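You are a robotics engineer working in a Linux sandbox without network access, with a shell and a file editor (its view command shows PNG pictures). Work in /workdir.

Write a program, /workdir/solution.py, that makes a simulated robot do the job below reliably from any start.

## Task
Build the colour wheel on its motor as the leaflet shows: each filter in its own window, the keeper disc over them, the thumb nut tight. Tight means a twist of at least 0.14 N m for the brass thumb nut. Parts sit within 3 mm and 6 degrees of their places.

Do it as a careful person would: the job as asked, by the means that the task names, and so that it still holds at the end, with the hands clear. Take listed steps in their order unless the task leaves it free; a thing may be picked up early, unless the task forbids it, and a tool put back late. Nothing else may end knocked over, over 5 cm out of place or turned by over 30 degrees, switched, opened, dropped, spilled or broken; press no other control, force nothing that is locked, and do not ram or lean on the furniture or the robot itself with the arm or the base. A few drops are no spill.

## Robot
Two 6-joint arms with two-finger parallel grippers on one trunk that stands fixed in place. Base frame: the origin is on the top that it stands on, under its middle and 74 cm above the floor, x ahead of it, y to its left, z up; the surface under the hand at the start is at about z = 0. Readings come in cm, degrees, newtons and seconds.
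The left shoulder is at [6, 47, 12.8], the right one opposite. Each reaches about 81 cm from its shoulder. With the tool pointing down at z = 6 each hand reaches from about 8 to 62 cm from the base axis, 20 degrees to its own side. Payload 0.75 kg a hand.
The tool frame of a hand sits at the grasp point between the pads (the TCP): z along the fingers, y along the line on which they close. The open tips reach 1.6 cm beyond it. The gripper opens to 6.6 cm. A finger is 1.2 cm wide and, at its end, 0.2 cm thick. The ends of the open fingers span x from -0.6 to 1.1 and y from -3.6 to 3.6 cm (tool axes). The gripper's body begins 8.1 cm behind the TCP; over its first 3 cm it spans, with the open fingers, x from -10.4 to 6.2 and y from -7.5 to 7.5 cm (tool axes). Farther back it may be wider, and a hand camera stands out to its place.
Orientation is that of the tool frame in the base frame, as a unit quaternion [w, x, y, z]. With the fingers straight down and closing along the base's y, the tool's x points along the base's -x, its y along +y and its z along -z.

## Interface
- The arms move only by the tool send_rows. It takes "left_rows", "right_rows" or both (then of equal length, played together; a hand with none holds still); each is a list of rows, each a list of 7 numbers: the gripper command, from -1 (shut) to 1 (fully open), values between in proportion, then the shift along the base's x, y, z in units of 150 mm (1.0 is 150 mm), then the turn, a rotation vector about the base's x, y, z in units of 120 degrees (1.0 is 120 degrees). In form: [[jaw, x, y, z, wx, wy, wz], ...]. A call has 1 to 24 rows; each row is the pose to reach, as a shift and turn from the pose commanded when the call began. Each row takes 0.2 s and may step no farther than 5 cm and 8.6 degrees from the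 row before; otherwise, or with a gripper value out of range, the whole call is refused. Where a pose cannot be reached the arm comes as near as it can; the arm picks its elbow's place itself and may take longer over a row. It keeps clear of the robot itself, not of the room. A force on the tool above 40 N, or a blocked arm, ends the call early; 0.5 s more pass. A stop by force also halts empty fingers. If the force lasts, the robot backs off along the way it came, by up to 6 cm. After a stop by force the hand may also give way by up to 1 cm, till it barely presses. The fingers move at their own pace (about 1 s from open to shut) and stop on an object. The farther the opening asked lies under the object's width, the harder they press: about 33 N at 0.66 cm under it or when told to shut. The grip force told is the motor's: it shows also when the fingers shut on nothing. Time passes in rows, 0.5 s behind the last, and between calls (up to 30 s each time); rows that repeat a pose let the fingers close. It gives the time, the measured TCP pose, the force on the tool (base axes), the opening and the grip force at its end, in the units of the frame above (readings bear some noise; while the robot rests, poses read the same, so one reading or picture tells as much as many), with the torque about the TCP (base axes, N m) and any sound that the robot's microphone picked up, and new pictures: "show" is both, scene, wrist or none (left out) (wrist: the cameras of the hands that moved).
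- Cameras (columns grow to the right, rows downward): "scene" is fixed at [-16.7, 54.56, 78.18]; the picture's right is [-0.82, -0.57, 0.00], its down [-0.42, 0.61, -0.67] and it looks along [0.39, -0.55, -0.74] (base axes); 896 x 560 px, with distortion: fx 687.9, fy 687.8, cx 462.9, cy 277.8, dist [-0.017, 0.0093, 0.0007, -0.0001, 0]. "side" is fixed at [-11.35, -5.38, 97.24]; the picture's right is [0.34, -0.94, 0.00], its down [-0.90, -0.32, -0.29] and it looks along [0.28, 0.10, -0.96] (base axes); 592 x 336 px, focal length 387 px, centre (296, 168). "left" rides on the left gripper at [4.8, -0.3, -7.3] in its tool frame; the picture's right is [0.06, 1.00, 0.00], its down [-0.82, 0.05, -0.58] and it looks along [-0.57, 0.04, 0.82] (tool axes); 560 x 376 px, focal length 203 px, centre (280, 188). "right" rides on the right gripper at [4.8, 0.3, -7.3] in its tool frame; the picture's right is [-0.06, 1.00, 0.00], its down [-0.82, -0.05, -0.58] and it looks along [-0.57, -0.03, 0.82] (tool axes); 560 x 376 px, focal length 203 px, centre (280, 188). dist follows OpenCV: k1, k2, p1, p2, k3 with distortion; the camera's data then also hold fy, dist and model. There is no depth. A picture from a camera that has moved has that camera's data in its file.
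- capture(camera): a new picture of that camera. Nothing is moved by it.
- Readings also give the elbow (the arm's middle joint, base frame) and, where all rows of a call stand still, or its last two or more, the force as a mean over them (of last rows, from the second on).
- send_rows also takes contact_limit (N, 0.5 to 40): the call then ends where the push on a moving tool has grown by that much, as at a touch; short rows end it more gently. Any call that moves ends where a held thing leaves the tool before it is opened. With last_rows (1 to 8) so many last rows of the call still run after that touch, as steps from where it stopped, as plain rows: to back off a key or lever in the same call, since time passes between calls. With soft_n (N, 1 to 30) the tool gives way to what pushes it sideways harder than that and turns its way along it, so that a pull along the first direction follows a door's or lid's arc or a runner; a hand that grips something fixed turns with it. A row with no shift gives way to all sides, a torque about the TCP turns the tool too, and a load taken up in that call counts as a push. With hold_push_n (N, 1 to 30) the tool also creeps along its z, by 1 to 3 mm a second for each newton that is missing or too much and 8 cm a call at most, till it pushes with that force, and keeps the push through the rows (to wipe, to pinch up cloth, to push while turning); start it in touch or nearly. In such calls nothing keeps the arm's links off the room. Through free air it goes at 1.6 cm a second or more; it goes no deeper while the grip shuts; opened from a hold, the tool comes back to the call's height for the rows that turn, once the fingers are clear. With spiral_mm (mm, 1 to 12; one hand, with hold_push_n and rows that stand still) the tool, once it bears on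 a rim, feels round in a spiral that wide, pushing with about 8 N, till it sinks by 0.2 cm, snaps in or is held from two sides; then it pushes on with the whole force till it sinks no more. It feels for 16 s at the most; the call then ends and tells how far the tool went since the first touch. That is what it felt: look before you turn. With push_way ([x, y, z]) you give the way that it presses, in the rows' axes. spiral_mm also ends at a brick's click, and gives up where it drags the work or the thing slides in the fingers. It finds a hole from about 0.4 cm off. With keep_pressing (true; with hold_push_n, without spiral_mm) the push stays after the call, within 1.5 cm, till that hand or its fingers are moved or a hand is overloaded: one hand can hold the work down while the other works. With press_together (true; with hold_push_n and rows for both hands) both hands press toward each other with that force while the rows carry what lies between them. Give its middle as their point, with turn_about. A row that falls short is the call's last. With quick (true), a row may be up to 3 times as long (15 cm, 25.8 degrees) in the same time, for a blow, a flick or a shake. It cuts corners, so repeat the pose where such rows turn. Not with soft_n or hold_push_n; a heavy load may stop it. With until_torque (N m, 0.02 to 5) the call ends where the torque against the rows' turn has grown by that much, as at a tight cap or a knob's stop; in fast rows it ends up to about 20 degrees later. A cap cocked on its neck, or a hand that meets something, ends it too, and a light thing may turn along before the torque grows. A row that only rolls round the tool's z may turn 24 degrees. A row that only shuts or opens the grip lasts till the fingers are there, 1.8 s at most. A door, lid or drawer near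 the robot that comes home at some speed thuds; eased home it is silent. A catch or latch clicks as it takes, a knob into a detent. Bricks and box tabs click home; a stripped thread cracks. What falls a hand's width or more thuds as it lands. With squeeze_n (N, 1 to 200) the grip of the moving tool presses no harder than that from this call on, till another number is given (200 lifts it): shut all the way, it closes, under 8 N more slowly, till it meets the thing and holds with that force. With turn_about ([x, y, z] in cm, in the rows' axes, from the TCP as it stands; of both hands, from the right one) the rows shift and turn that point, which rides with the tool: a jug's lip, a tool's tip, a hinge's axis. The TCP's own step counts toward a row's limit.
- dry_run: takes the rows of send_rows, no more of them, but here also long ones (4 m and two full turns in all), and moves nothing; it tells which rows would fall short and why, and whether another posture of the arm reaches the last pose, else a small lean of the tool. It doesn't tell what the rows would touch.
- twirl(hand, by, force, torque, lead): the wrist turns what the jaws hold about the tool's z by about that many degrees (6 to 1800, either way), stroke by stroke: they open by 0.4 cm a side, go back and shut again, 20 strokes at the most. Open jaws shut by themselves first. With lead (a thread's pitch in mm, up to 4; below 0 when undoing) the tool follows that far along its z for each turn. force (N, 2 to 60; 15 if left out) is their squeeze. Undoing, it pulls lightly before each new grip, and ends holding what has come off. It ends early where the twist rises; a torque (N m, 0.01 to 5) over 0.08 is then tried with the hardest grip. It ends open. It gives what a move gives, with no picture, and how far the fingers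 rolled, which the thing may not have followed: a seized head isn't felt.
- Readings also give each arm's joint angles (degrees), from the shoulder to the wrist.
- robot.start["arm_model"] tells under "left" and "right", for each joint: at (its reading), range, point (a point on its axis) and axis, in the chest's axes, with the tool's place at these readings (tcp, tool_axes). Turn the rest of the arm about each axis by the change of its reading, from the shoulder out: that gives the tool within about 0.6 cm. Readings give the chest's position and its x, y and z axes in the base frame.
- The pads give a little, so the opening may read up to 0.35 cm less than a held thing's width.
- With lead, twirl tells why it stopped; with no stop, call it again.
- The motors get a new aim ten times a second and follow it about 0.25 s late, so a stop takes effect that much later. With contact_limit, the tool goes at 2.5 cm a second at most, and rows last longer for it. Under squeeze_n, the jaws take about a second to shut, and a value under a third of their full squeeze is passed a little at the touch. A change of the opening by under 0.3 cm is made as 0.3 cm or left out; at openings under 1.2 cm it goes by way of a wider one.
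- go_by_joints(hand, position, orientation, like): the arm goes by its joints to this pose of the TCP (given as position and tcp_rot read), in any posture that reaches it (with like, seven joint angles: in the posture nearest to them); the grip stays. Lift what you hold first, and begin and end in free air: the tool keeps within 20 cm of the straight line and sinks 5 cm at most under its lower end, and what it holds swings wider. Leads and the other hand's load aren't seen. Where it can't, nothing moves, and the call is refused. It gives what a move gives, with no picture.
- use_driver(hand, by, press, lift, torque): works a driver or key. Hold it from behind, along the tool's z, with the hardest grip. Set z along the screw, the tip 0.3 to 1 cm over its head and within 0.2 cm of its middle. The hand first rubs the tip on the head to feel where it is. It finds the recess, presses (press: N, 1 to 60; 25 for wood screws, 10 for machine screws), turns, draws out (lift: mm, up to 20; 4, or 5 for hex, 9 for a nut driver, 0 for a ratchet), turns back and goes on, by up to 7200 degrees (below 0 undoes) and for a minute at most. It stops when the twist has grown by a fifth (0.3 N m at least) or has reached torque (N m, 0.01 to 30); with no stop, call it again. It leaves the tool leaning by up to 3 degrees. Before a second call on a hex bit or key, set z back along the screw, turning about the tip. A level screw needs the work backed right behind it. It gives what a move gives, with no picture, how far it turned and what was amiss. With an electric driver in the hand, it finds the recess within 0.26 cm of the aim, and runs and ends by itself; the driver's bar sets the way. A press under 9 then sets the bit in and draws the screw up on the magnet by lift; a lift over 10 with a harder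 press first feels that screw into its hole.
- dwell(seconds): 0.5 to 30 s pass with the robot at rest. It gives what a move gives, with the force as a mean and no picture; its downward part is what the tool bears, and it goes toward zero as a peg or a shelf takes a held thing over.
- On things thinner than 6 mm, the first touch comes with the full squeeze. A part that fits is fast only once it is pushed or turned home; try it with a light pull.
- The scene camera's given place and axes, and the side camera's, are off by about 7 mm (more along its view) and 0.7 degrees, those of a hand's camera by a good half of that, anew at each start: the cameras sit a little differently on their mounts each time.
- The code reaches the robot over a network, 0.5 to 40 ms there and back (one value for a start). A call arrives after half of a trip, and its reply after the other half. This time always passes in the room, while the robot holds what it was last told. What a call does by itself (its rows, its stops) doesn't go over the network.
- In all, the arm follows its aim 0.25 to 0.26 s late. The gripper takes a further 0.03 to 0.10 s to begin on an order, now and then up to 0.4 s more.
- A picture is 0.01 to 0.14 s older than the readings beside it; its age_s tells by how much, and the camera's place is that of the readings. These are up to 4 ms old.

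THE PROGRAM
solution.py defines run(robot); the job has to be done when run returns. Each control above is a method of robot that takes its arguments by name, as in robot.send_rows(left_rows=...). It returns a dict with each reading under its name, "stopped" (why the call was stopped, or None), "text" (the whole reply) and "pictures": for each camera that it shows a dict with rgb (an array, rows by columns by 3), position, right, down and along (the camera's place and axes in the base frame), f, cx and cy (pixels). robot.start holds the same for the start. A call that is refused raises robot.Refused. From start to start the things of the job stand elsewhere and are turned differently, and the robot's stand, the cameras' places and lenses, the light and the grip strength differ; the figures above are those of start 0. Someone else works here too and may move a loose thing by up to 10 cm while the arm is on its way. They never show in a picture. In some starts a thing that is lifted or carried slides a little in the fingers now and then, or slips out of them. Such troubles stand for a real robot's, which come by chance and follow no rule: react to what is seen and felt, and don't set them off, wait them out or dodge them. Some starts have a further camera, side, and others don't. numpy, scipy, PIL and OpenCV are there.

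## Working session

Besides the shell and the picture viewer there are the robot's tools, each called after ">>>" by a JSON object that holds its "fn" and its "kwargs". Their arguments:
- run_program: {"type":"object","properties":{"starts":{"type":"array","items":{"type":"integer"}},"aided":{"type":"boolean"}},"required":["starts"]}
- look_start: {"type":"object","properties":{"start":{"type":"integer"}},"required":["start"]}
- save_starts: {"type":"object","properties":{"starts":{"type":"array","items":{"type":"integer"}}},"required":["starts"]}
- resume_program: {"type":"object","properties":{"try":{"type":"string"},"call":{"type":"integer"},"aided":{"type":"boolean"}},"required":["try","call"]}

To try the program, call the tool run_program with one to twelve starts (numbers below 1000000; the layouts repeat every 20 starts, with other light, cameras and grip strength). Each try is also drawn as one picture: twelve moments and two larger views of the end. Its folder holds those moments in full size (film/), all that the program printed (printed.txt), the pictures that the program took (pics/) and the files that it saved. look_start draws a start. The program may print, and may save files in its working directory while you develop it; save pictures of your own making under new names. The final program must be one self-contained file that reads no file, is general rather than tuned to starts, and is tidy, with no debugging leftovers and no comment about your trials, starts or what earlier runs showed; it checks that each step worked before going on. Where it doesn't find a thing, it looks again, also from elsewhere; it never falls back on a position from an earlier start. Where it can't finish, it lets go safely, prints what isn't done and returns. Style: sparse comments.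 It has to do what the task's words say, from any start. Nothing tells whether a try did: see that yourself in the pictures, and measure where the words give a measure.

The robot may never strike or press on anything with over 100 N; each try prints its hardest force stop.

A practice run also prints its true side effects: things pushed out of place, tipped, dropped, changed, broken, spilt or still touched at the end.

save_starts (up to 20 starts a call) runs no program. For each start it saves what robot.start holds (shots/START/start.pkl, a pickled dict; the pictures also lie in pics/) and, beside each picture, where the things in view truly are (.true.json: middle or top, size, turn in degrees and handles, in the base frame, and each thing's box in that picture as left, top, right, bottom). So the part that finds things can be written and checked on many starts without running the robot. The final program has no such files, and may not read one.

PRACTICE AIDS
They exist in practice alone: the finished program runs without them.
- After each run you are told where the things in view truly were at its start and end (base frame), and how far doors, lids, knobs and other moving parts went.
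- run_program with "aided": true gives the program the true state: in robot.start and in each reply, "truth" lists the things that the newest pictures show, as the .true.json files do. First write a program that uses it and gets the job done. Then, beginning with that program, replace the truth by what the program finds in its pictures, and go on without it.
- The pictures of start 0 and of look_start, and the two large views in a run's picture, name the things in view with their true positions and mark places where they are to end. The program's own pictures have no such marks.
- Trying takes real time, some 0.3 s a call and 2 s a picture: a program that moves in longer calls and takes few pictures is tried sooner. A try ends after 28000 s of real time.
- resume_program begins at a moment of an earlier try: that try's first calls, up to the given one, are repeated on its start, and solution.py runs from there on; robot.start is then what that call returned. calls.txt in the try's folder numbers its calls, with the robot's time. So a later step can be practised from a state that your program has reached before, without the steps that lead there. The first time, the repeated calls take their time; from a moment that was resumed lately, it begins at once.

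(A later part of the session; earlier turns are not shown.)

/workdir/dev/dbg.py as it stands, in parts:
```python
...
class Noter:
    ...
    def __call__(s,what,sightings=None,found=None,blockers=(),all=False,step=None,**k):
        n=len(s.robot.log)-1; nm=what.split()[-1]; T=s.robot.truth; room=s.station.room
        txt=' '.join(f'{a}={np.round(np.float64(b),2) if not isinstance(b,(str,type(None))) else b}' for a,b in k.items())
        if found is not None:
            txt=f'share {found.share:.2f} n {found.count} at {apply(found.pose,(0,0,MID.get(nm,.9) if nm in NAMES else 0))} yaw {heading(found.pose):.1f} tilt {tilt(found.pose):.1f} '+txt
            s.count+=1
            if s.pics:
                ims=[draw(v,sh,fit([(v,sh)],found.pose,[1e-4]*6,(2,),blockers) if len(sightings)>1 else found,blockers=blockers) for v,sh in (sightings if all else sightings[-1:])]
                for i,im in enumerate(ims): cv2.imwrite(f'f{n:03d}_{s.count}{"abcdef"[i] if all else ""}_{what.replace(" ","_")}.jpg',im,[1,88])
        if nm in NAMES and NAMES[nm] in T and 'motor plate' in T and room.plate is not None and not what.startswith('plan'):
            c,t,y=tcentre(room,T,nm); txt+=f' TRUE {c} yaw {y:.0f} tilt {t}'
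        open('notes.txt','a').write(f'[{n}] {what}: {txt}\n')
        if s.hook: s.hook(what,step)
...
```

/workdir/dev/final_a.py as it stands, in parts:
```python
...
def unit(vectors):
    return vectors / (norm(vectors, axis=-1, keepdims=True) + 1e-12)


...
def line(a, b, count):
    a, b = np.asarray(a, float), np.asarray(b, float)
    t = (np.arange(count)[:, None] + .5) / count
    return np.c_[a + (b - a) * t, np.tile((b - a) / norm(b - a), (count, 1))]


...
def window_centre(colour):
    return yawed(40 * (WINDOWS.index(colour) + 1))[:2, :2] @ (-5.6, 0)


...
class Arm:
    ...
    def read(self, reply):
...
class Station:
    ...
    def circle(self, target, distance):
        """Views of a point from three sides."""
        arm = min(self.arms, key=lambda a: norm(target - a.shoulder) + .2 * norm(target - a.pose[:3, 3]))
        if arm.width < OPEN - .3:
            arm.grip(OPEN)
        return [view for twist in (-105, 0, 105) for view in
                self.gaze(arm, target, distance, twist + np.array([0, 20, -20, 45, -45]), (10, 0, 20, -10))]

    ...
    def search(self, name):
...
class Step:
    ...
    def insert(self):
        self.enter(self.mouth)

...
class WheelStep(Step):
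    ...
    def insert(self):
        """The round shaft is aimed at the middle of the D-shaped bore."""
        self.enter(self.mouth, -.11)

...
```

```bash
cd /workdir; awk -F'[][]' '$2>=141 && $2<=230' runs/028_start113/notes.txt | grep -E "depth|sight wheel|above|below|trouble|rummage|set down|plan|check" | cut -c1-230 | sed 's/change=\[[^]]*\]//; s/turn=.*//' | head -60
```

```text
[141] sight wheel: share 0.83 n 106 at [33.11  4.74  5.74] yaw 4.6 tilt 0.1  TRUE [33.15  4.65  5.6 ] yaw 5 tilt 0
[147] above: miss=[ 0.04 -0.02  0.49] 
[148] below: miss=[ 0.01  0.08 -0.18]
[149] sight wheel: share 0.91 n 104 at [33.08  4.68  5.68] yaw 4.7 tilt 0.8  TRUE [33.15  4.65  5.6 ] yaw 5 tilt 1
[149] depth: at=[-0.13  0.16  0.54]
[151] sight wheel: share 0.85 n 106 at [33.06  4.71  5.68] yaw 4.7 tilt 0.2  TRUE [33.15  4.65  5.6 ] yaw 5 tilt 0
[153] above: miss=[ 0.07 -0.05  0.58] 
[154] below: miss=[ 0.07 -0.02 -0.29]
[155] sight wheel: share 0.86 n 96 at [33.08  4.7   5.68] yaw 4.7 tilt 1.4  TRUE [33.15  4.65  5.6 ] yaw 5 tilt 1
[155] depth: at=[0.12 0.01 0.49]
[157] sight wheel: share 0.85 n 107 at [33.07  4.71  5.67] yaw 5.0 tilt 0.1  TRUE [33.15  4.65  5.6 ] yaw 5 tilt 0
[160] above: miss=[ 0.01 -0.05  0.34] 
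[161] below: miss=[ 0.01  0.01 -0.28]
[162] sight wheel: share 0.83 n 96 at [33.1   4.67  5.69] yaw 5.0 tilt 1.5  TRUE [33.15  4.65  5.6 ] yaw 5 tilt 2
[162] depth: at=[-0.08  0.26  0.55]
[164] sight wheel: share 0.83 n 104 at [33.09  4.71  5.67] yaw 5.1 tilt 0.2  TRUE [33.15  4.65  5.6 ] yaw 5 tilt 0
[168] above: miss=[ 0.04 -0.03  0.39] 
[169] below: miss=[ 0.02  0.08 -0.23]
[170] sight wheel: share 0.88 n 99 at [33.09  4.71  5.68] yaw 5.0 tilt 0.8  TRUE [33.15  4.65  5.6 ] yaw 5 tilt 1
[170] depth: at=[-0.05 -0.04  0.45]
[172] sight wheel: share 0.87 n 110 at [33.06  4.73  5.69] yaw 6.0 tilt 0.2  TRUE [33.15  4.65  5.6 ] yaw 6 tilt 0
[175] above: miss=[ 0.05 -0.07  0.36] 
[176] below: miss=[-0.01  0.06 -0.34]
[177] sight wheel: share 0.85 n 94 at [33.08  4.7   5.73] yaw 6.3 tilt 2.8  TRUE [33.15  4.65  5.7 ] yaw 6 tilt 3
[177] depth: at=[0.14 0.16 0.51]
[178] trouble yellow:  TRUE [38.6   3.55  6.8 ] yaw -83 tilt 1
[180] set down yellow: cost=0.73 at=[18.12  7.86  2.7 ] lean=6.0 tilt=0.48 TRUE [38.59  3.65  8.6 ] yaw -83 tilt 1
[193] sight wheel: share 0.70 n 406 at [33.22  4.56  5.51] yaw 4.7 tilt 0.4  TRUE [33.15  4.65  5.6 ] yaw 5 tilt 0
[193] rummage yellow: share 0.76 n 252 at [18.17  7.88  1.  ] yaw -0.0 tilt 1.3 overlap=0.8 unrest=0.07 TRUE [18.12  8.01  0.9 ] yaw -101 tilt 0
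[193] plan yellow: cost=2.16 yaw=292.5 lean=0.0 arm=left spots=0.0
[195] trouble yellow:  TRUE [14.84 12.9   0.9 ] yaw -102 tilt 0
[203] sight wheel: share 0.71 n 414 at [33.21  4.55  5.54] yaw 4.8 tilt 0.5  TRUE [33.15  4.65  5.6 ] yaw 5 tilt 0
[203] rummage yellow: share 0.76 n 251 at [14.05 13.95  1.03] yaw 0.0 tilt 1.1 overlap=0.86 unrest=0.1 TRUE [14.1  14.07  0.9 ] yaw -102 tilt 0
[203] plan yellow: cost=2.16 yaw=300.0 lean=0.0 arm=left spots=0.0
[213] sight wheel: share 0.84 n 114 at [33.11  4.69  5.63] yaw 4.9 tilt 0.2  TRUE [33.15  4.65  5.6 ] yaw 5 tilt 0
[215] above: miss=[ 0.04 -0.02  0.31] 
[216] below: miss=[-0.    0.08 -0.36]
[217] sight wheel: share 0.92 n 103 at [33.1   4.67  5.73] yaw 5.9 tilt 3.2  TRUE [33.15  4.65  5.7 ] yaw 6 tilt 3
[217] depth: at=[-0.01  0.05  0.47]
[219] sight wheel: share 0.85 n 105 at [33.11  4.72  5.68] yaw 6.9 tilt 0.2  TRUE [33.15  4.65  5.6 ] yaw 7 tilt 0
[221] above: miss=[-0.01 -0.02  0.38] 
[222] below: miss=[ 0.03  0.16 -0.53]
[223] sight wheel: share 0.86 n 93 at [33.07  4.71  5.66] yaw 8.4 tilt 0.2  TRUE [33.15  4.65  5.6 ] yaw 9 tilt 0
[223] depth: at=[-0.03  0.05  0.12]
[228] sight wheel: share 0.82 n 117 at [33.09  4.71  5.66] yaw 1.5 tilt 0.2  TRUE [33.15  4.65  5.6 ] yaw 1 tilt 0
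[228] check yellow: share 0.86 n 72 at [38.32  2.93  5.74] yaw 1.5 tilt 1.3 off=[-0.1   0.    0.03] TRUE [38.42  2.94  5.6 ] yaw -97 tilt 0
[228] plan blue: cost=3.22 yaw=37.5 lean=-6.0 arm=right spots=0.0
```

```bash
cd /workdir; cat dev/st.py; awk -F'[][]' '$2>=290 && $2<=430' runs/028_start114/notes.txt | grep -E "depth|sight wheel|below|trouble|rummage|set down|plan|check" | cut -c1-230 | sed 's/change=\[[^]]*\]//; s/turn=.*//' | head -50
```

```text
import sys,re,numpy as np
np.set_printoptions(precision=2,suppress=True,linewidth=170)
def vec(l,k): return np.array(re.search(k+r'=?\s?\[([^\]]*)\]',l).group(1).split(),float)
for run in sys.argv[1:]:
    print(run); out=''
    for l in open(run+'/notes.txt'):
        w=l.split()
        if w[1]=='plan': out+='\n  '+w[2][:-1].ljust(7)+re.search(r'lean=(\S+)',l).group(1).rjust(6)+' '+re.search(r'arm=(\S)',l).group(1)
        if w[1]=='held':
            c=vec(l,'change')
            if np.abs(c[:3]).max()>.25 or np.abs(c[3:]).max()>3.5: out+=f' SLID{c}'
        if w[1]=='above:': a=vec(l,'miss')
        if w[1]=='below:': b=vec(l,'miss'); out+=' (%.2f %.2f %.2f)'%tuple(b)
    print(out[1:])
[292] below: miss=[-0.01 -0.05 -0.66]
[293] sight wheel: share 0.77 n 67 at [30.36  5.44  5.61] yaw -0.7 tilt 0.5  TRUE [30.39  5.55  5.6 ] yaw -1 tilt 0
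[293] depth: at=[ 0.04  0.03 -0.07]
[297] sight wheel: share 0.81 n 109 at [30.35  5.44  5.61] yaw -0.9 tilt 0.2  TRUE [30.39  5.55  5.6 ] yaw -1 tilt 0
[297] check pink: share 0.92 n 77 at [26.12  9.15  5.68] yaw -0.9 tilt 0.1 off=[-0.    0.05 -0.02] TRUE [26.12  9.21  5.6 ] yaw 68 tilt 0
[297] plan teal: cost=2.86 yaw=285.0 lean=6.0 arm=left spots=0.0
[312] sight wheel: share 0.65 n 80 at [30.4   5.6   5.62] yaw -1.3 tilt 0.1  TRUE [30.39  5.55  5.6 ] yaw -1 tilt 0
[318] below: miss=[-0.05  0.07 -0.32]
[319] sight wheel: share 0.71 n 75 at [30.4   5.64  5.7 ] yaw -0.9 tilt 2.6  TRUE [30.39  5.55  5.7 ] yaw -0 tilt 3
[319] depth: at=[-0.05  0.06  0.48]
[321] sight wheel: share 0.71 n 79 at [30.37  5.63  5.61] yaw -0.6 tilt 0.2  TRUE [30.39  5.55  5.6 ] yaw -0 tilt 0
[325] below: miss=[-0.07  0.02 -0.46]
[326] sight wheel: share 0.76 n 81 at [30.42  5.64  5.71] yaw -0.2 tilt 3.8  TRUE [30.39  5.55  5.7 ] yaw -0 tilt 4
[326] depth: at=[-0.03  0.05  0.43]
[328] sight wheel: share 0.72 n 83 at [30.37  5.61  5.6 ] yaw -0.2 tilt 0.3  TRUE [30.39  5.55  5.6 ] yaw -0 tilt 0
[332] below: miss=[-0.03 -0.03 -0.37]
[333] sight wheel: share 0.70 n 76 at [30.38  5.66  5.76] yaw -0.1 tilt 4.9  TRUE [30.39  5.55  5.7 ] yaw -0 tilt 5
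[333] depth: at=[-0.04 -0.07  0.59]
[335] sight wheel: share 0.74 n 85 at [30.36  5.61  5.61] yaw 0.1 tilt 0.3  TRUE [30.39  5.55  5.6 ] yaw -0 tilt 0
[337] below: miss=[-0.05 -0.01 -0.48]
[338] sight wheel: share 0.75 n 81 at [30.39  5.63  5.73] yaw 0.2 tilt 4.4  TRUE [30.39  5.55  5.7 ] yaw 1 tilt 5
[338] depth: at=[0.   0.06 0.43]
[340] sight wheel: share 0.72 n 83 at [30.39  5.62  5.61] yaw 0.6 tilt 0.3  TRUE [30.39  5.55  5.6 ] yaw 1 tilt 0
[343] below: miss=[-0.03 -0.01 -0.45]
[344] sight wheel: share 0.72 n 76 at [30.38  5.65  5.72] yaw 1.8 tilt 3.8  TRUE [30.39  5.55  5.7 ] yaw 2 tilt 4
[344] depth: at=[-0.03  0.01  0.43]
[346] sight wheel: share 0.69 n 76 at [30.35  5.64  5.6 ] yaw 1.8 tilt 0.3  TRUE [30.39  5.55  5.6 ] yaw 2 tilt 0
[353] below: miss=[ 0.1   0.03 -0.28]
[354] sight wheel: share 0.73 n 79 at [30.38  5.64  5.74] yaw 2.0 tilt 4.0  TRUE [30.39  5.55  5.7 ] yaw 2 tilt 4
[354] depth: at=[ 0.19 -0.03  0.61]
[356] sight wheel: share 0.74 n 86 at [30.35  5.61  5.62] yaw -0.1 tilt 0.4  TRUE [30.39  5.55  5.6 ] yaw -0 tilt 0
[364] below: miss=[-0.04 -0.07 -0.34]
[365] sight wheel: share 0.71 n 75 at [30.37  5.66  5.64] yaw 0.4 tilt 2.3  TRUE [30.39  5.55  5.6 ] yaw 1 tilt 3
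[365] depth: at=[-0.05  0.07  0.47]
[367] sight wheel: share 0.74 n 81 at [30.36  5.63  5.62] yaw 0.9 tilt 0.2  TRUE [30.39  5.55  5.6 ] yaw 1 tilt 0
[370] below: miss=[-0.02  0.1  -0.42]
[371] sight wheel: share 0.74 n 78 at [30.38  5.65  5.7 ] yaw 2.3 tilt 3.2  TRUE [30.39  5.55  5.7 ] yaw 3 tilt 4
[371] depth: at=[-0.02 -0.    0.41]
[373] sight wheel: share 0.72 n 81 at [30.37  5.62  5.62] yaw 2.6 tilt 0.4  TRUE [30.39  5.55  5.6 ] yaw 3 tilt 0
[383] below: miss=[-0.02  0.07 -0.35]
[384] sight wheel: share 0.75 n 80 at [30.38  5.64  5.74] yaw 2.3 tilt 3.8  TRUE [30.39  5.55  5.7 ] yaw 3 tilt 4
[384] depth: at=[0.07 0.14 0.57]
[385] trouble teal:  TRUE [29.2  11.19  6.8 ] yaw 30 tilt 2
[387] set down teal: cost=1.34 at=[14.   12.03  1.97] lean=6.0 tilt=1.45 TRUE [29.1 11.3  8.6] yaw 30 tilt 2
[400] rummage teal: share 0.86 n 285 at [14.   11.78  1.  ] yaw -0.0 tilt 1.3 overlap=0.92 unrest=0.08 TRUE [14.01 11.76  0.9 ] yaw 86 tilt 0
[400] plan teal: cost=2.17 yaw=300.0 lean=0.0 arm=left spots=0.0
[410] sight wheel: share 0.85 n 106 at [30.37  5.57  5.62] yaw 1.7 tilt 0.4  TRUE [30.39  5.55  5.6 ] yaw 2 tilt 0
[428] below: miss=[-0.03 -0.08 -0.33]
[429] sight wheel: share 0.87 n 86 at [30.34  5.59  5.71] yaw 1.6 tilt 3.6  TRUE [30.39  5.55  5.7 ] yaw 2 tilt 4
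[429] depth: at=[ 0.03 -0.05  0.56]
```

```bash
cd /workdir; cat > dev/ins.py <<'E'
import sys,re,glob; sys.path.insert(0,'/workdir/dev')
from dbg import *
def vec(l,k): return np.array(re.search(k+r'=?\s?\[([^\]]*)\]',l).group(1).split(),float)
def num(l,k): return float(re.search(k+r'[= ](-?[\d.]+)',l).group(1))
def attempts(pats):
    for run in sorted(r for p in pats for r in glob.glob('/workdir/runs/'+p+'_*')):
        try: L=open(run+'/notes.txt').read().splitlines()
        except: continue
        for l in L:
            w=l.split()
            if w[1]=='plan': name=w[2][:-1]; lean=num(l,'lean'); arm=re.search(r'arm=(\S)',l).group(1); n=0
            if w[1]=='held': ht=num(l,'tilt'); hs=num(l,'share')
            if w[1]=='sight' and w[2]=='wheel:': wt=num(l,'tilt'); wy=num(l,'yaw')
            if w[1]=='above:': a=vec(l,'miss'); wy0=wy
            if w[1]=='below:': b=vec(l,'miss')
            if w[1]=='depth:':
                d=vec(l,'at'); r=unit(window_centre(name)); R=np.array([r,[-r[1],r[0]]]); n+=1
                yield dict(run=run[14:],k=w[0],name=name,lean=lean,arm=arm,n=n,a=R@a[:2],az=a[2],b=R@b[:2],bz=b[2],d=R@d[:2],dz=d[2],ht=ht,wt=wt,dy=wy-wy0)
if __name__=='__main__':
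    A=list(attempts(sys.argv[1:])); ok=np.array([a['dz']<.35 for a in A]); first=np.array([a['n']==1 for a in A])
    print(len(A),'attempts; first ok',ok[first].mean(),'later ok',ok[~first].mean())
    from collections import Counter
    print(sorted(Counter(a['n'] for a,o in zip(A,ok) if o).items()))
    im=np.full((700,1400,3),255,np.uint8)
    for j,key in enumerate('bd'):
        for r in (.1,.2,.3): cv2.circle(im,(350+700*j,350),int(r*1000),(200,200,200),1)
        cv2.line(im,(700*j,350),(700*j+700,350),(200,200,200)); cv2.line(im,(700*j+350,0),(700*j+350,700),(200,200,200))
        for a,o in zip(A,ok):
            p=a[key]+np.random.randn(2)*.002; cv2.circle(im,(int(350+700*j+p[0]*1000),int(350-p[1]*1000)),4,(0,160,0) if o else (0,0,255),-1 if a['n']==1 else 1)
    cv2.imwrite('/workdir/dev/a.png',im)
    for key in ('name','arm','lean'):
        print({v:(sum(1 for a in A if a[key]==v and a['n']==1),round(np.mean([o for a,o in zip(A,ok) if a[key]==v and a['n']==1]),2)) for v in sorted(set(a[key] for a in A))})
E
python dev/ins.py 023 025 026 028 | sed 's/np.float64//g'
```

```text
Traceback (most recent call last):
  File "/workdir/dev/ins.py", line 20, in <module>
    A=list(attempts(sys.argv[1:])); ok=np.array([a['dz']<.35 for a in A]); first=np.array([a['n']==1 for a in A])
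  File "/workdir/dev/ins.py", line 14, in attempts
    if w[1]=='above:': a=vec(l,'miss'); wy0=wy
                                            ^^
UnboundLocalError: cannot access local variable 'wy' where it is not associated with a value
```

View /workdir/dev/a.png

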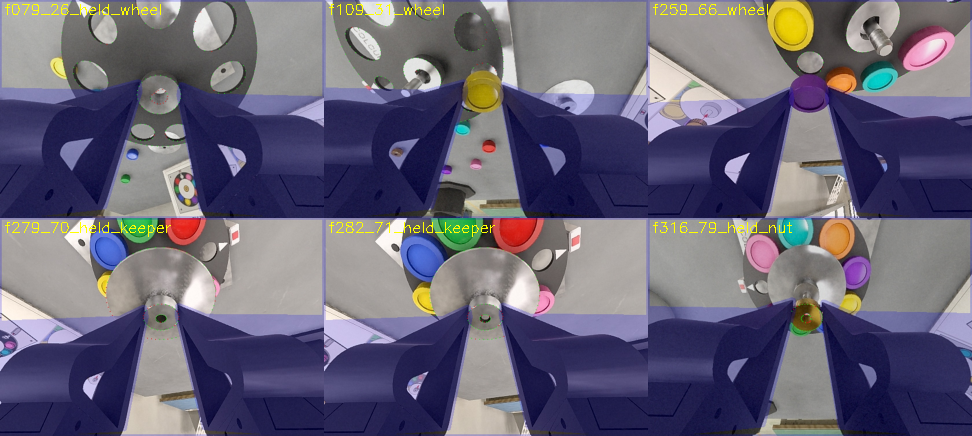

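```bash
cd /workdir; sed -i "s/        for l in L:/        wy=0\n        for l in L:/" dev/ins.py; python dev/ins.py 023 025 026 028 | sed 's/np.float64//g'
```

```text
370 attempts; first ok 0.7077625570776256 later ok 0.3973509933774834
[(1, 155), (2, 33), (3, 10), (4, 5), (5, 2), (6, 4), (7, 3), (8, 3)]
{'blue': (27, (0.74)), 'green': (27, (0.67)), 'orange': (27, (0.85)), 'pink': (27, (0.78)), 'purple': (27, (0.59)), 'red': (27, (0.81)), 'teal': (28, (0.61)), 'yellow': (29, (0.62))}
{'l': (57, (0.61)), 'r': (162, (0.74))}
{-24.0: (6, (0.17)), -18.0: (2, (1.0)), -12.0: (3, (1.0)), -6.0: (9, (0.78)), 0.0: (103, (0.77)), 6.0: (29, (0.72)), 12.0: (27, (0.59)), 18.0: (13, (0.46)), 24.0: (27, (0.74))}
```

View /workdir/dev/a.png

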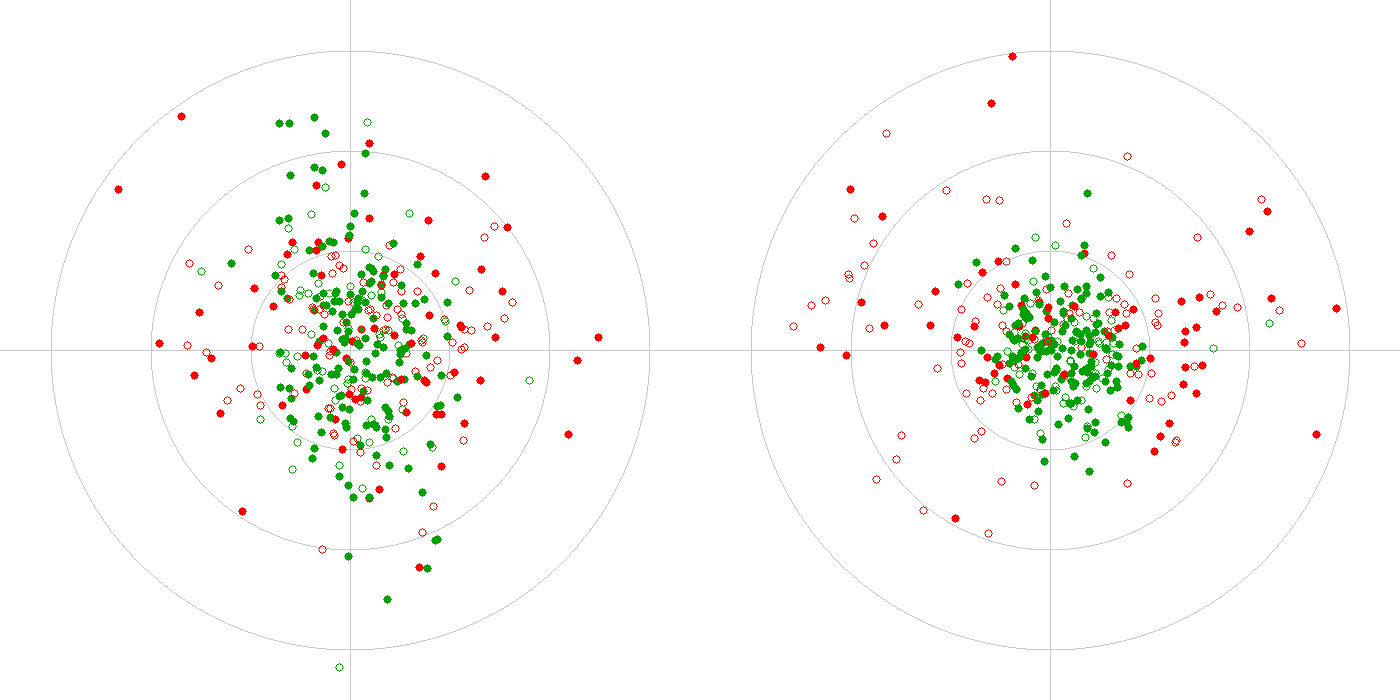

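```bash
cd /workdir; cat > dev/ins2.py <<'E'
from ins import *
A=list(attempts(sys.argv[1:]))
im=np.full((600,1400,3),255,np.uint8)
for a in A:
    c=(0,160,0) if a['dz']<.35 else (0,0,255)
    cv2.circle(im,(int(20+norm(a['d'])*2000),int(500-a['dz']*600)),3,c,-1)
    cv2.circle(im,(int(720+a['wt']*80),int(500-a['dz']*600)),3,(255,0,0) if norm(a['d'])<.09 else (0,0,255),-1)
for z in np.arange(0,.8,.1): cv2.line(im,(0,int(500-z*600)),(1400,int(500-z*600)),(220,220,220)); cv2.putText(im,'%.1f'%z,(660,int(500-z*600)),0,.4,0)
for x in (0,.1,.2,.3): cv2.line(im,(int(20+x*2000),0),(int(20+x*2000),600),(220,220,220))
for x in range(0,8,2): cv2.line(im,(720+x*80,0),(720+x*80,600),(220,220,220))
cv2.imwrite('/workdir/dev/a.png',im)
for a in A:
    if a['dz']>=.35 and norm(a['d'])<.07: print(a['run'][-7:],a['k'],a['name'],a['n'],'lean',a['lean'],'a',a['a'],'b',a['b'],a['bz'],'d',a['d'],a['dz'],'ht',a['ht'],'wt',a['wt'],'dy %.1f'%a['dy'])
E
cd dev; python ins2.py 023 025 026 028 | tail -42
```

```text
start45 [249] teal 1 lean 12.0 a [0.02 0.02] b [-0.    0.11] -0.41 d [-0.03  0.02] 0.53 ht 1.0 wt 4.3 dy 1.8
start45 [340] purple 1 lean 6.0 a [-0.01  0.03] b [-0.04 -0.01] -0.4 d [-0.05 -0.01] 0.35 ht 1.7 wt 0.5 dy -0.7
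start48 [173] green 2 lean -24.0 a [-0.05  0.02] b [-0.02 -0.  ] -0.21 d [-0.02  0.03] 0.4 ht 0.9 wt 0.5 dy -0.1
start48 [187] green 4 lean -24.0 a [-0.04  0.06] b [ 0.08 -0.02] -0.29 d [0.03 0.04] 0.45 ht 1.5 wt 2.5 dy -0.1
start48 [201] green 5 lean -24.0 a [-0.12  0.05] b [-0.09  0.  ] -0.18 d [-0.01 -0.04] 0.42 ht 1.3 wt 0.8 dy -0.5
start48 [271] pink 1 lean 12.0 a [-0.02 -0.09] b [-0.01 -0.1 ] -0.21 d [-0.04 -0.03] 0.48 ht 0.8 wt 0.6 dy -0.3
start48 [276] pink 2 lean 12.0 a [ 0.06 -0.07] b [0.04 0.03] -0.12 d [0.02 0.06] 0.5 ht 0.7 wt 0.4 dy 0.1
start48 [289] pink 4 lean 12.0 a [ 0.01 -0.07] b [-0.01  0.09] -0.29 d [-0.02  0.01] 0.47 ht 0.9 wt 2.4 dy -0.1
start49 [267] pink 1 lean 12.0 a [-0.01  0.  ] b [-0.   -0.04] -0.25 d [-0.02 -0.01] 0.4 ht 1.2 wt 0.3 dy 0.1
start50 [240] orange 2 lean 18.0 a [0.05 0.03] b [ 0.06 -0.  ] -0.21 d [0.03 0.01] 0.4 ht 0.6 wt 0.4 dy 0.1
start50 [246] orange 3 lean 18.0 a [ 0.04 -0.  ] b [0.05 0.04] -0.18 d [-0.05  0.02] 0.48 ht 0.9 wt 0.5 dy 0.1
start51 [130] blue 1 lean 0.0 a [-0.03  0.04] b [0.02 0.02] -0.19 d [-0.01  0.02] 0.55 ht 1.2 wt 1.2 dy 0.1
start51 [141] blue 2 lean 0.0 a [-0.02  0.13] b [0.07 0.05] -0.11 d [0.04 0.03] 0.57 ht 0.7 wt 0.1 dy 0.2
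start53 [226] teal 1 lean 24.0 a [ 0.03 -0.05] b [0.04 0.01] -0.27 d [-0.02  0.01] 0.38 ht 0.9 wt 0.4 dy 0.7
start54 [118] yellow 1 lean 12.0 a [0.06 0.09] b [ 0.06 -0.06] -0.26 d [0.06 0.01] 0.35 ht 1.9 wt 0.3 dy -1.1
start54 [202] green 5 lean 0.0 a [-0.06 -0.02] b [-0.09 -0.05] -0.16 d [-0.04 -0.04] 0.42 ht 0.7 wt 0.3 dy -0.5
start54 [248] red 1 lean 12.0 a [-0.04  0.  ] b [-0.05 -0.04] -0.23 d [0.02 0.04] 0.44 ht 2.1 wt 0.1 dy 0.3
start57 [197] blue 7 lean 0.0 a [-0.02  0.02] b [ 0.1  -0.02] -0.37 d [-0.    0.06] 0.65 ht 0.5 wt 5.3 dy -0.2
start57 [313] teal 1 lean 6.0 a [0.01 0.01] b [-0.   -0.01] -0.48 d [-0.06 -0.01] 0.52 ht 2.1 wt 4.7 dy 0.3
start57 [340] teal 4 lean 6.0 a [ 0.01 -0.  ] b [-0.07  0.07] -0.37 d [-0.03 -0.01] 0.49 ht 0.9 wt 3.1 dy 0.2
start58 [205] pink 1 lean 0.0 a [ 0.03 -0.09] b [0.04 0.07] -0.41 d [-0.01  0.04] 0.51 ht 0.6 wt 3.9 dy 0.5
start59 [277] teal 1 lean -24.0 a [-0.05 -0.03] b [0.06 0.01] -0.25 d [ 0.02 -0.02] 1.04 ht 7.6 wt 0.2 dy 0.3
start75 [114] yellow 1 lean 18.0 a [ 0.07 -0.08] b [ 0.01 -0.05] -0.41 d [-0.01 -0.04] 0.51 ht 1.9 wt 4.6 dy 0.0
start75 [133] yellow 4 lean 18.0 a [ 0.07 -0.01] b [ 0.09 -0.01] -0.31 d [0.02 0.04] 0.36 ht 1.4 wt 0.4 dy 1.1
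start75 [384] purple 2 lean 18.0 a [ 0.06 -0.07] b [ 0.07 -0.02] -0.3 d [-0.01  0.05] 0.42 ht 1.6 wt 0.4 dy 0.5
tart111 [214] pink 1 lean 12.0 a [-0.01 -0.08] b [-0.01  0.  ] -0.39 d [-0.03  0.02] 0.47 ht 1.2 wt 3.5 dy 0.3
tart113 [127] yellow 2 lean 6.0 a [ 0.09 -0.02] b [-0.04  0.04] -0.42 d [-0.05  0.02] 0.53 ht 1.3 wt 4.1 dy 0.4
tart113 [139] yellow 4 lean 6.0 a [ 0.03 -0.04] b [ 0.   -0.09] -0.32 d [-0.    0.01] 0.37 ht 1.2 wt 0.2 dy 0.4
tart113 [170] yellow 8 lean 6.0 a [ 0.05 -0.01] b [-0.01  0.08] -0.23 d [-0.03 -0.05] 0.45 ht 0.2 wt 0.8 dy -0.1
tart113 [217] yellow 1 lean 0.0 a [ 0.04 -0.01] b [-0.03  0.08] -0.36 d [-0.03  0.04] 0.47 ht 1.2 wt 3.2 dy 1.0
tart114 [238] red 4 lean 12.0 a [-0.07  0.03] b [-0.03  0.04] -0.34 d [-0.05  0.04] 0.52 ht 0.4 wt 4.3 dy -0.4
tart114 [326] teal 2 lean 6.0 a [-0.05 -0.05] b [0.03 0.07] -0.46 d [0.05 0.02] 0.43 ht 2.3 wt 3.8 dy 0.4
tart114 [338] teal 4 lean 6.0 a [-0.08 -0.01] b [-0.    0.05] -0.48 d [ 0.06 -0.01] 0.43 ht 2.2 wt 4.4 dy 0.1
tart114 [344] teal 5 lean 6.0 a [-0.08 -0.05] b [-0.    0.03] -0.45 d [0.02 0.03] 0.43 ht 1.9 wt 3.8 dy 1.2
tart114 [371] teal 8 lean 6.0 a [-0.04 -0.04] b [0.1 0. ] -0.42 d [0.   0.02] 0.41 ht 1.9 wt 3.2 dy 1.4
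tart114 [429] teal 1 lean 0.0 a [-0.25 -0.09] b [-0.07  0.04] -0.33 d [-0.05 -0.02] 0.56 ht 2.2 wt 3.6 dy -0.1
tart114 [549] purple 1 lean 0.0 a [0.01 0.01] b [-0.01  0.18] -0.43 d [-0.01  0.04] 0.5 ht 0.8 wt 4.2 dy 1.5
tart114 [556] purple 2 lean 0.0 a [ 0.04 -0.06] b [ 0.02 -0.04] -0.22 d [-0.02 -0.05] 0.4 ht 0.5 wt 0.6 dy 0.0
tart115 [307] purple 1 lean 18.0 a [-0.02 -0.06] b [0.   0.01] -0.55 d [-0.02 -0.06] 0.35 ht 1.8 wt 3.7 dy 1.5
tart115 [320] purple 3 lean 18.0 a [ 0.01 -0.05] b [0.01 0.07] -0.35 d [-0.05 -0.01] 0.57 ht 0.5 wt 3.8 dy 0.8
tart116 [109] yellow 1 lean 12.0 a [-0.01  0.09] b [0.02 0.21] -0.19 d [-0.    0.03] 0.45 ht 1.5 wt 0.2 dy 0.4
tart117 [289] purple 1 lean 0.0 a [ 0.05 -0.09] b [ 0.05 -0.03] -0.19 d [ 0.04 -0.  ] 0.41 ht 0.4 wt 0.2 dy 0.0
```

View /workdir/dev/a.png

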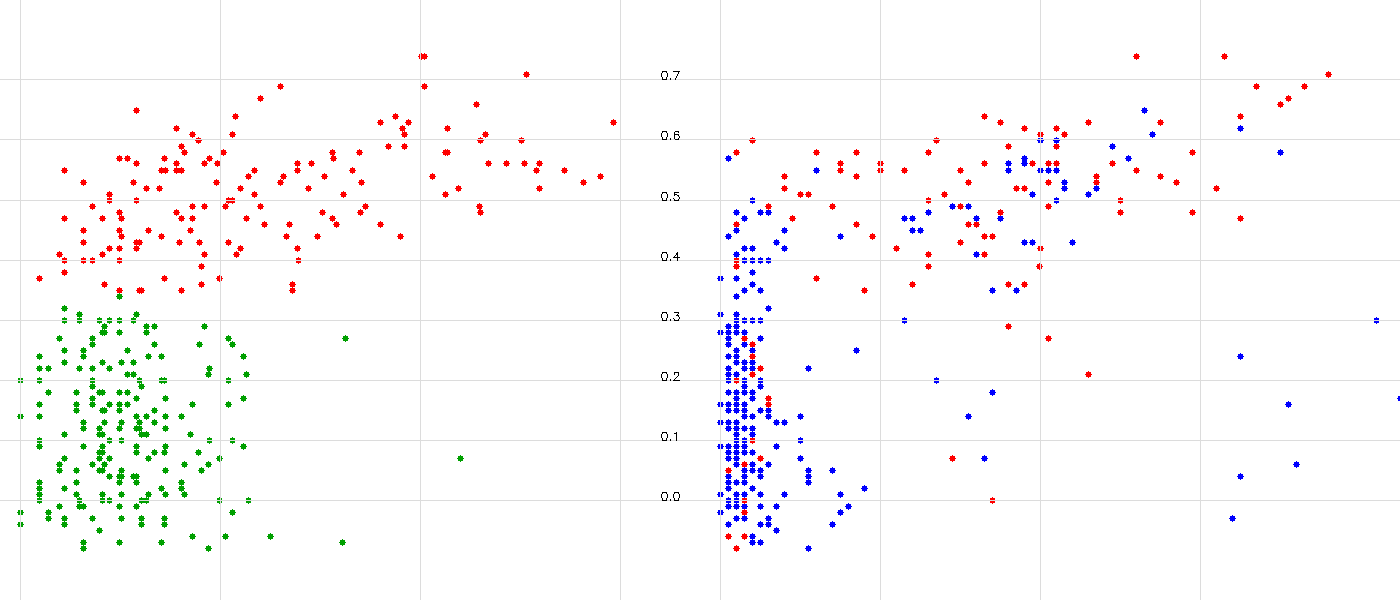

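```bash
cd /workdir/runs; for d in 025_* 026_* 028_*; do echo -n "$d: "; awk '/plan /{n=$3} /pressed/{printf "%s%s ", substr(n,1,1), $NF} /above/{if(n~/wheel|keeper|nut/)printf "%s ",substr(n,1,1)}' $d/notes.txt | tr -d ']' ; grep -E "pressed" $d/notes.txt | sed 's/.*miss=//' | tr '\n' ' '; echo; done | cut -c1-150; awk -F'[][]' '$2>=330 && $2<=385' 028_start108/notes.txt | cut -c1-170 | sed 's/change=\[[^]]*\]//'
```

```text
025_start52: w w w0.03 k k0.09 n [-0.02 -0.02  0.03] [ 0.09 -0.05  0.09] 
025_start53: w w w0.07 k k0.03 [-0.   -0.01  0.07] [ 0.   -0.04  0.03] 
025_start54: w w w k k0.07 n [0.01 0.04 0.1 ] [ 0.01 -0.    0.07] 
025_start55: w w w0.02 [0.01 0.01 0.02] 
025_start56: w w w0.11 k k0.13 n [-0.07  0.    0.11] [ 0.02 -0.01  0.13] 
025_start57: w w w0.01 k k0.03 n [ 0.05 -0.06  0.01] [ 0.03 -0.01  0.03] 
025_start58: w w w0.07 k k0.08 n [ 0.03 -0.05  0.07] [0.02 0.03 0.08] 
025_start59: w w w0.13 k k0.05 n [ 0.01 -0.01  0.13] [ 0.01 -0.02  0.05] 
026_start73: w w w0.02 k k0.03 n [0.01 0.05 0.02] [0.   0.06 0.03] 
026_start75: w w w0.06 k k1.13 n [-0.   -0.05  0.06] [ 0.01 -0.08  1.13] 
028_start108: w w w0.06 k k k0.06 n [0.02 0.01 0.06] [ 0.09 -0.15  1.  ] [ 0.11 -0.02  0.06] 
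028_start109: w w w k k k n n [ 0.02 -0.01 -0.  ] [ 0.01 -0.02  0.1 ] 
028_start110: w w w0.04 k k0.39 n [-0.01  0.03  0.04] [ 0.02 -0.06  0.39] 
028_start111: w w w w k k0.08 n n [0.02 0.02 0.1 ] [-0.04  0.    0.08] 
028_start112: w w w0.05 k k0.04 n [ 0.03 -0.02  0.05] [ 0.   -0.05  0.04] 
028_start113: w w w0.08 k k0.11 n [-0.03  0.08  0.08] [-0.01 -0.02  0.11] 
028_start114: w w w0.01 k k0.08 n [-0.02 -0.02  0.01] [-0.01  0.02  0.08] 
028_start115: w w w0.03 k k [-0.06  0.02  0.03] [ 0.03 -0.05  1.1 ] 
028_start116: w w w0.07 k k0.07 n [ 0.01 -0.    0.07] [-0.02 -0.02  0.07] 
028_start117: w w w0.11 k k n [-0.03  0.06  0.11] [ 0.03 -0.03  0.1 ] 
028_start118: w w w0.09 k k1.07 n [0.   0.04 0.09] [0.14 0.03 1.07] 
028_start119: w w w0.08 k k0.07 n [-0.03 -0.08  0.08] [0.02 0.02 0.07] 
[330] locate keeper: share 0.87 n 84 at [45.33 20.34  0.8 ] yaw -0.0 tilt 0.2  TRUE [45.31 20.2   0.7 ] yaw 66 tilt 0
[332] grasp: miss=[-0.07  0.02  0.05  0.09 -0.08  0.04]
[335] held keeper: share 0.85 n 75 at [45.09 20.39  3.14] yaw 0.1 tilt 0.5  width=2.67 TRUE [45.11 20.3   3.  ] yaw 66 tilt 0
[337] held keeper: share 0.78 n 69 at [27.32  4.25 11.52] yaw -0.5 tilt 0.6  width=2.67 TRUE [27.26  4.23 11.4 ] yaw 66 tilt 1
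[337] sight wheel: share 0.76 n 48 at [27.56  4.46  5.6 ] yaw -0.9 tilt 0.1  TRUE [27.56  4.43  5.6 ] yaw -0 tilt 0
[341] above: miss=[ 0.03 -0.04  0.58] turn=[-0.17  0.01  0.19]
[342] below: miss=[ 0.05 -0.   -0.66]
[343] pressed: miss=[ 0.09 -0.15  1.  ]
[347] sight wheel: share 0.76 n 76 at [27.54  4.45  5.56] yaw -0.8 tilt 0.1  TRUE [27.56  4.43  5.6 ] yaw -0 tilt 0
[347] check keeper: share 0.31 n 22 at [27.56  4.37  7.37] yaw -0.6 tilt 4.6 off=[-0.03 -0.11  0.07] TRUE [27.56  4.33  8.3 ] yaw 66 tilt 0
[347] trouble keeper:  TRUE [27.56  4.33  8.3 ] yaw 66 tilt 0
[356] sight wheel: share 0.63 n 408 at [27.53  4.44  5.53] yaw -0.8 tilt 0.2  TRUE [27.56  4.43  5.6 ] yaw -0 tilt 0
[356] rummage keeper: share 0.84 n 233 at [27.61  4.4   8.4 ] yaw -0.1 tilt 0.7  TRUE [27.56  4.33  8.3 ] yaw 66 tilt 0
[356] plan keeper: cost=0.67 yaw=300.0 lean=0.0 arm=left spots=0.0
[358] locate keeper: share 0.86 n 79 at [27.61  4.4   8.45] yaw -0.1 tilt 0.6  TRUE [27.56  4.33  8.3 ] yaw 66 tilt 0
[360] locate keeper: share 0.80 n 64 at [27.6   4.4   8.43] yaw -0.1 tilt 0.2  TRUE [27.56  4.33  8.3 ] yaw 66 tilt 0
[365] grasp: miss=[-0.03 -0.02 -0.03 -0.04  0.03  0.11]
[367] pressed: miss=[ 0.11 -0.02  0.06]
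[371] sight wheel: share 0.79 n 80 at [27.55  4.46  5.58] yaw -0.9 tilt 0.1  TRUE [27.56  4.43  5.6 ] yaw -0 tilt 0
[371] check keeper: share 0.84 n 65 at [27.59  4.42  7.38] yaw -0.9 tilt 0.1 off=[ 0.04 -0.04  0.08] TRUE [27.56  4.43  7.3 ] yaw 64 tilt 0
[371] plan nut: cost=0.16 yaw=52.5 lean=0.0 arm=right spots=1.0
[375] locate nut: share 0.60 n 50 at [ 27.6  -19.53   0.81] yaw -0.0 tilt 0.2  TRUE [ 27.48 -19.47   0.8 ] yaw -31 tilt 0
[377] locate nut: share 0.73 n 61 at [ 27.67 -19.46   0.68] yaw 0.0 tilt 0.4  TRUE [ 27.48 -19.47   0.8 ] yaw -31 tilt 0
[379] grasp: miss=[ 0.03 -0.01  0.12 -0.05  0.04  0.25]
[382] held nut: share 0.86 n 72 at [ 27.72 -19.5    3.17] yaw -0.2 tilt 1.2  width=2.46 TRUE [ 27.58 -19.57   3.2 ] yaw -31 ti
[382] set down nut: cost=0.77 at=[16.05 -7.97  2.27] lean=0.0 tilt=0.78 TRUE [ 27.58 -19.57   3.2 ] yaw -31 tilt 0
```

```bash
cd /workdir/runs; for d in 028_start114 028_start119 025_start59; do echo $d; grep -E "stroke|cinch" $d/notes.txt | tail -9 | cut -c1-190; done; echo; for d in 026_* 028_*; do grep cinch $d/notes.txt | tail -1 | cut -c1-150; done
```

```text
028_start114
[687] stroke: stopped=0.0 torque=0.05 height=0.39 tips=1.15 crept=0.02
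[701] stroke: stopped=0.0 torque=0.06 height=0.31 tips=1.04 crept=0.0
[712] stroke: stopped=0.0 torque=0.03 height=0.22 tips=1.02 crept=0.0
[725] stroke: stopped=0.0 torque=0.08 height=0.11 tips=0.84 crept=0.0
[737] stroke: stopped=0.0 torque=0.06 height=-0.01 tips=0.7 crept=0.0
[747] stroke: stopped=1.0 torque=-0.08 height=0.01 tips=0.85 crept=0.0
[760] cinch: torques=[0.   0.08 0.09 0.11 0.15 0.17 0.15 0.21 0.15 0.19 0.22 0.24 0.22] friction=0.05
[771] stroke: stopped=1.0 torque=-0.28 height=-0.03 tips=0.81 crept=0.0
[777] cinch: torques=[0.   0.06 0.23 0.21 0.25 0.33] friction=0.05
028_start119
[525] stroke: stopped=0.0 torque=0.01 height=0.24 tips=1.06 crept=0.0
[537] stroke: stopped=0.0 torque=0.01 height=0.21 tips=0.89 crept=0.0
[549] stroke: stopped=0.0 torque=0.09 height=0.14 tips=0.98 crept=0.0
[562] stroke: stopped=1.0 torque=-0.19 height=0.0 tips=0.94 crept=0.0
[575] cinch: torques=[ 0.    0.08  0.11  0.09 -0.02 -0.03  0.01  0.09  0.17  0.16  0.21  0.2   0.17] friction=0.04
[588] stroke: stopped=1.0 torque=-0.26 height=0.19 tips=1.07 crept=0.0
[601] cinch: torques=[ 0.    0.22  0.23  0.25  0.28  0.21  0.16  0.15  0.1   0.04 -0.03 -0.   -0.04] friction=0.04
[615] stroke: stopped=1.0 torque=-0.14 height=0.13 tips=1.06 crept=0.0
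[618] cinch: torques=[0.   0.35 0.35] friction=0.04
025_start59
[492] stroke: stopped=0.0 torque=0.02 height=0.3 tips=1.18 crept=0.0
[509] stroke: stopped=0.0 torque=0.03 height=0.22 tips=0.84 crept=0.0
[523] stroke: stopped=0.0 torque=0.03 height=0.05 tips=1.01 crept=0.0
[539] stroke: stopped=1.0 torque=-0.18 height=-0.06 tips=0.76 crept=0.0
[552] cinch: torques=[ 0.   -0.03  0.05 -0.05 -0.04  0.01  0.05  0.13  0.17  0.17  0.2   0.21  0.22] friction=0.04
[579] stroke: stopped=1.0 torque=-0.25 height=0.09 tips=1.07 crept=0.0
[592] cinch: torques=[ 0.    0.15  0.24  0.21  0.2   0.2   0.13  0.1   0.05  0.09  0.04 -0.01 -0.1 ] friction=0.04
[607] stroke: stopped=1.0 torque=-0.03 height=0.06 tips=0.94 crept=0.0
[610] cinch: torques=[0.   0.38 0.35] friction=0.04

[522] cinch: torques=[0.   0.05 0.07 0.13 0.18 0.13 0.21 0.19 0.19 0.19 0.23 0.2  0.36] friction=0.06
[599] cinch: torques=[0.   0.06 0.22 0.17 0.17 0.21 0.23 0.22 0.22 0.26 0.39] friction=0.04
[509] cinch: torques=[ 0.   -0.07  0.11  0.19  0.22  0.19  0.23  0.21  0.37] friction=0.07
[500] cinch: torques=[0.   0.04 0.13 0.16 0.2  0.2  0.2  0.21 0.22 0.24 0.19 0.35 0.38] friction=0.04
[455] cinch: torques=[0.   0.01 0.16 0.18 0.18 0.25 0.27 0.24 0.29 0.29] friction=0.04
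[489] cinch: torques=[0.   0.07 0.18 0.2  0.21 0.34 0.45] friction=0.07
[492] cinch: torques=[0.   0.1  0.12 0.14 0.17 0.19 0.24 0.21 0.22 0.24 0.25 0.33] friction=0.05
[556] cinch: torques=[0.   0.08 0.18 0.13 0.17 0.15 0.22 0.23 0.22 0.25 0.24 0.26 0.34] friction=0.04
[777] cinch: torques=[0.   0.06 0.23 0.21 0.25 0.33] friction=0.05
[469] cinch: torques=[0.   0.08 0.13 0.13 0.16 0.17 0.19 0.21 0.22 0.25 0.25 0.27 0.36] friction=0.04
[460] cinch: torques=[0.   0.09 0.14 0.13 0.16 0.17 0.23 0.24 0.23 0.22 0.29 0.37] friction=0.04
[436] cinch: torques=[ 0.   -0.05  0.13  0.16  0.17  0.22  0.23  0.2   0.17  0.27  0.33] friction=0.05
[618] cinch: torques=[0.   0.35 0.35] friction=0.04
```

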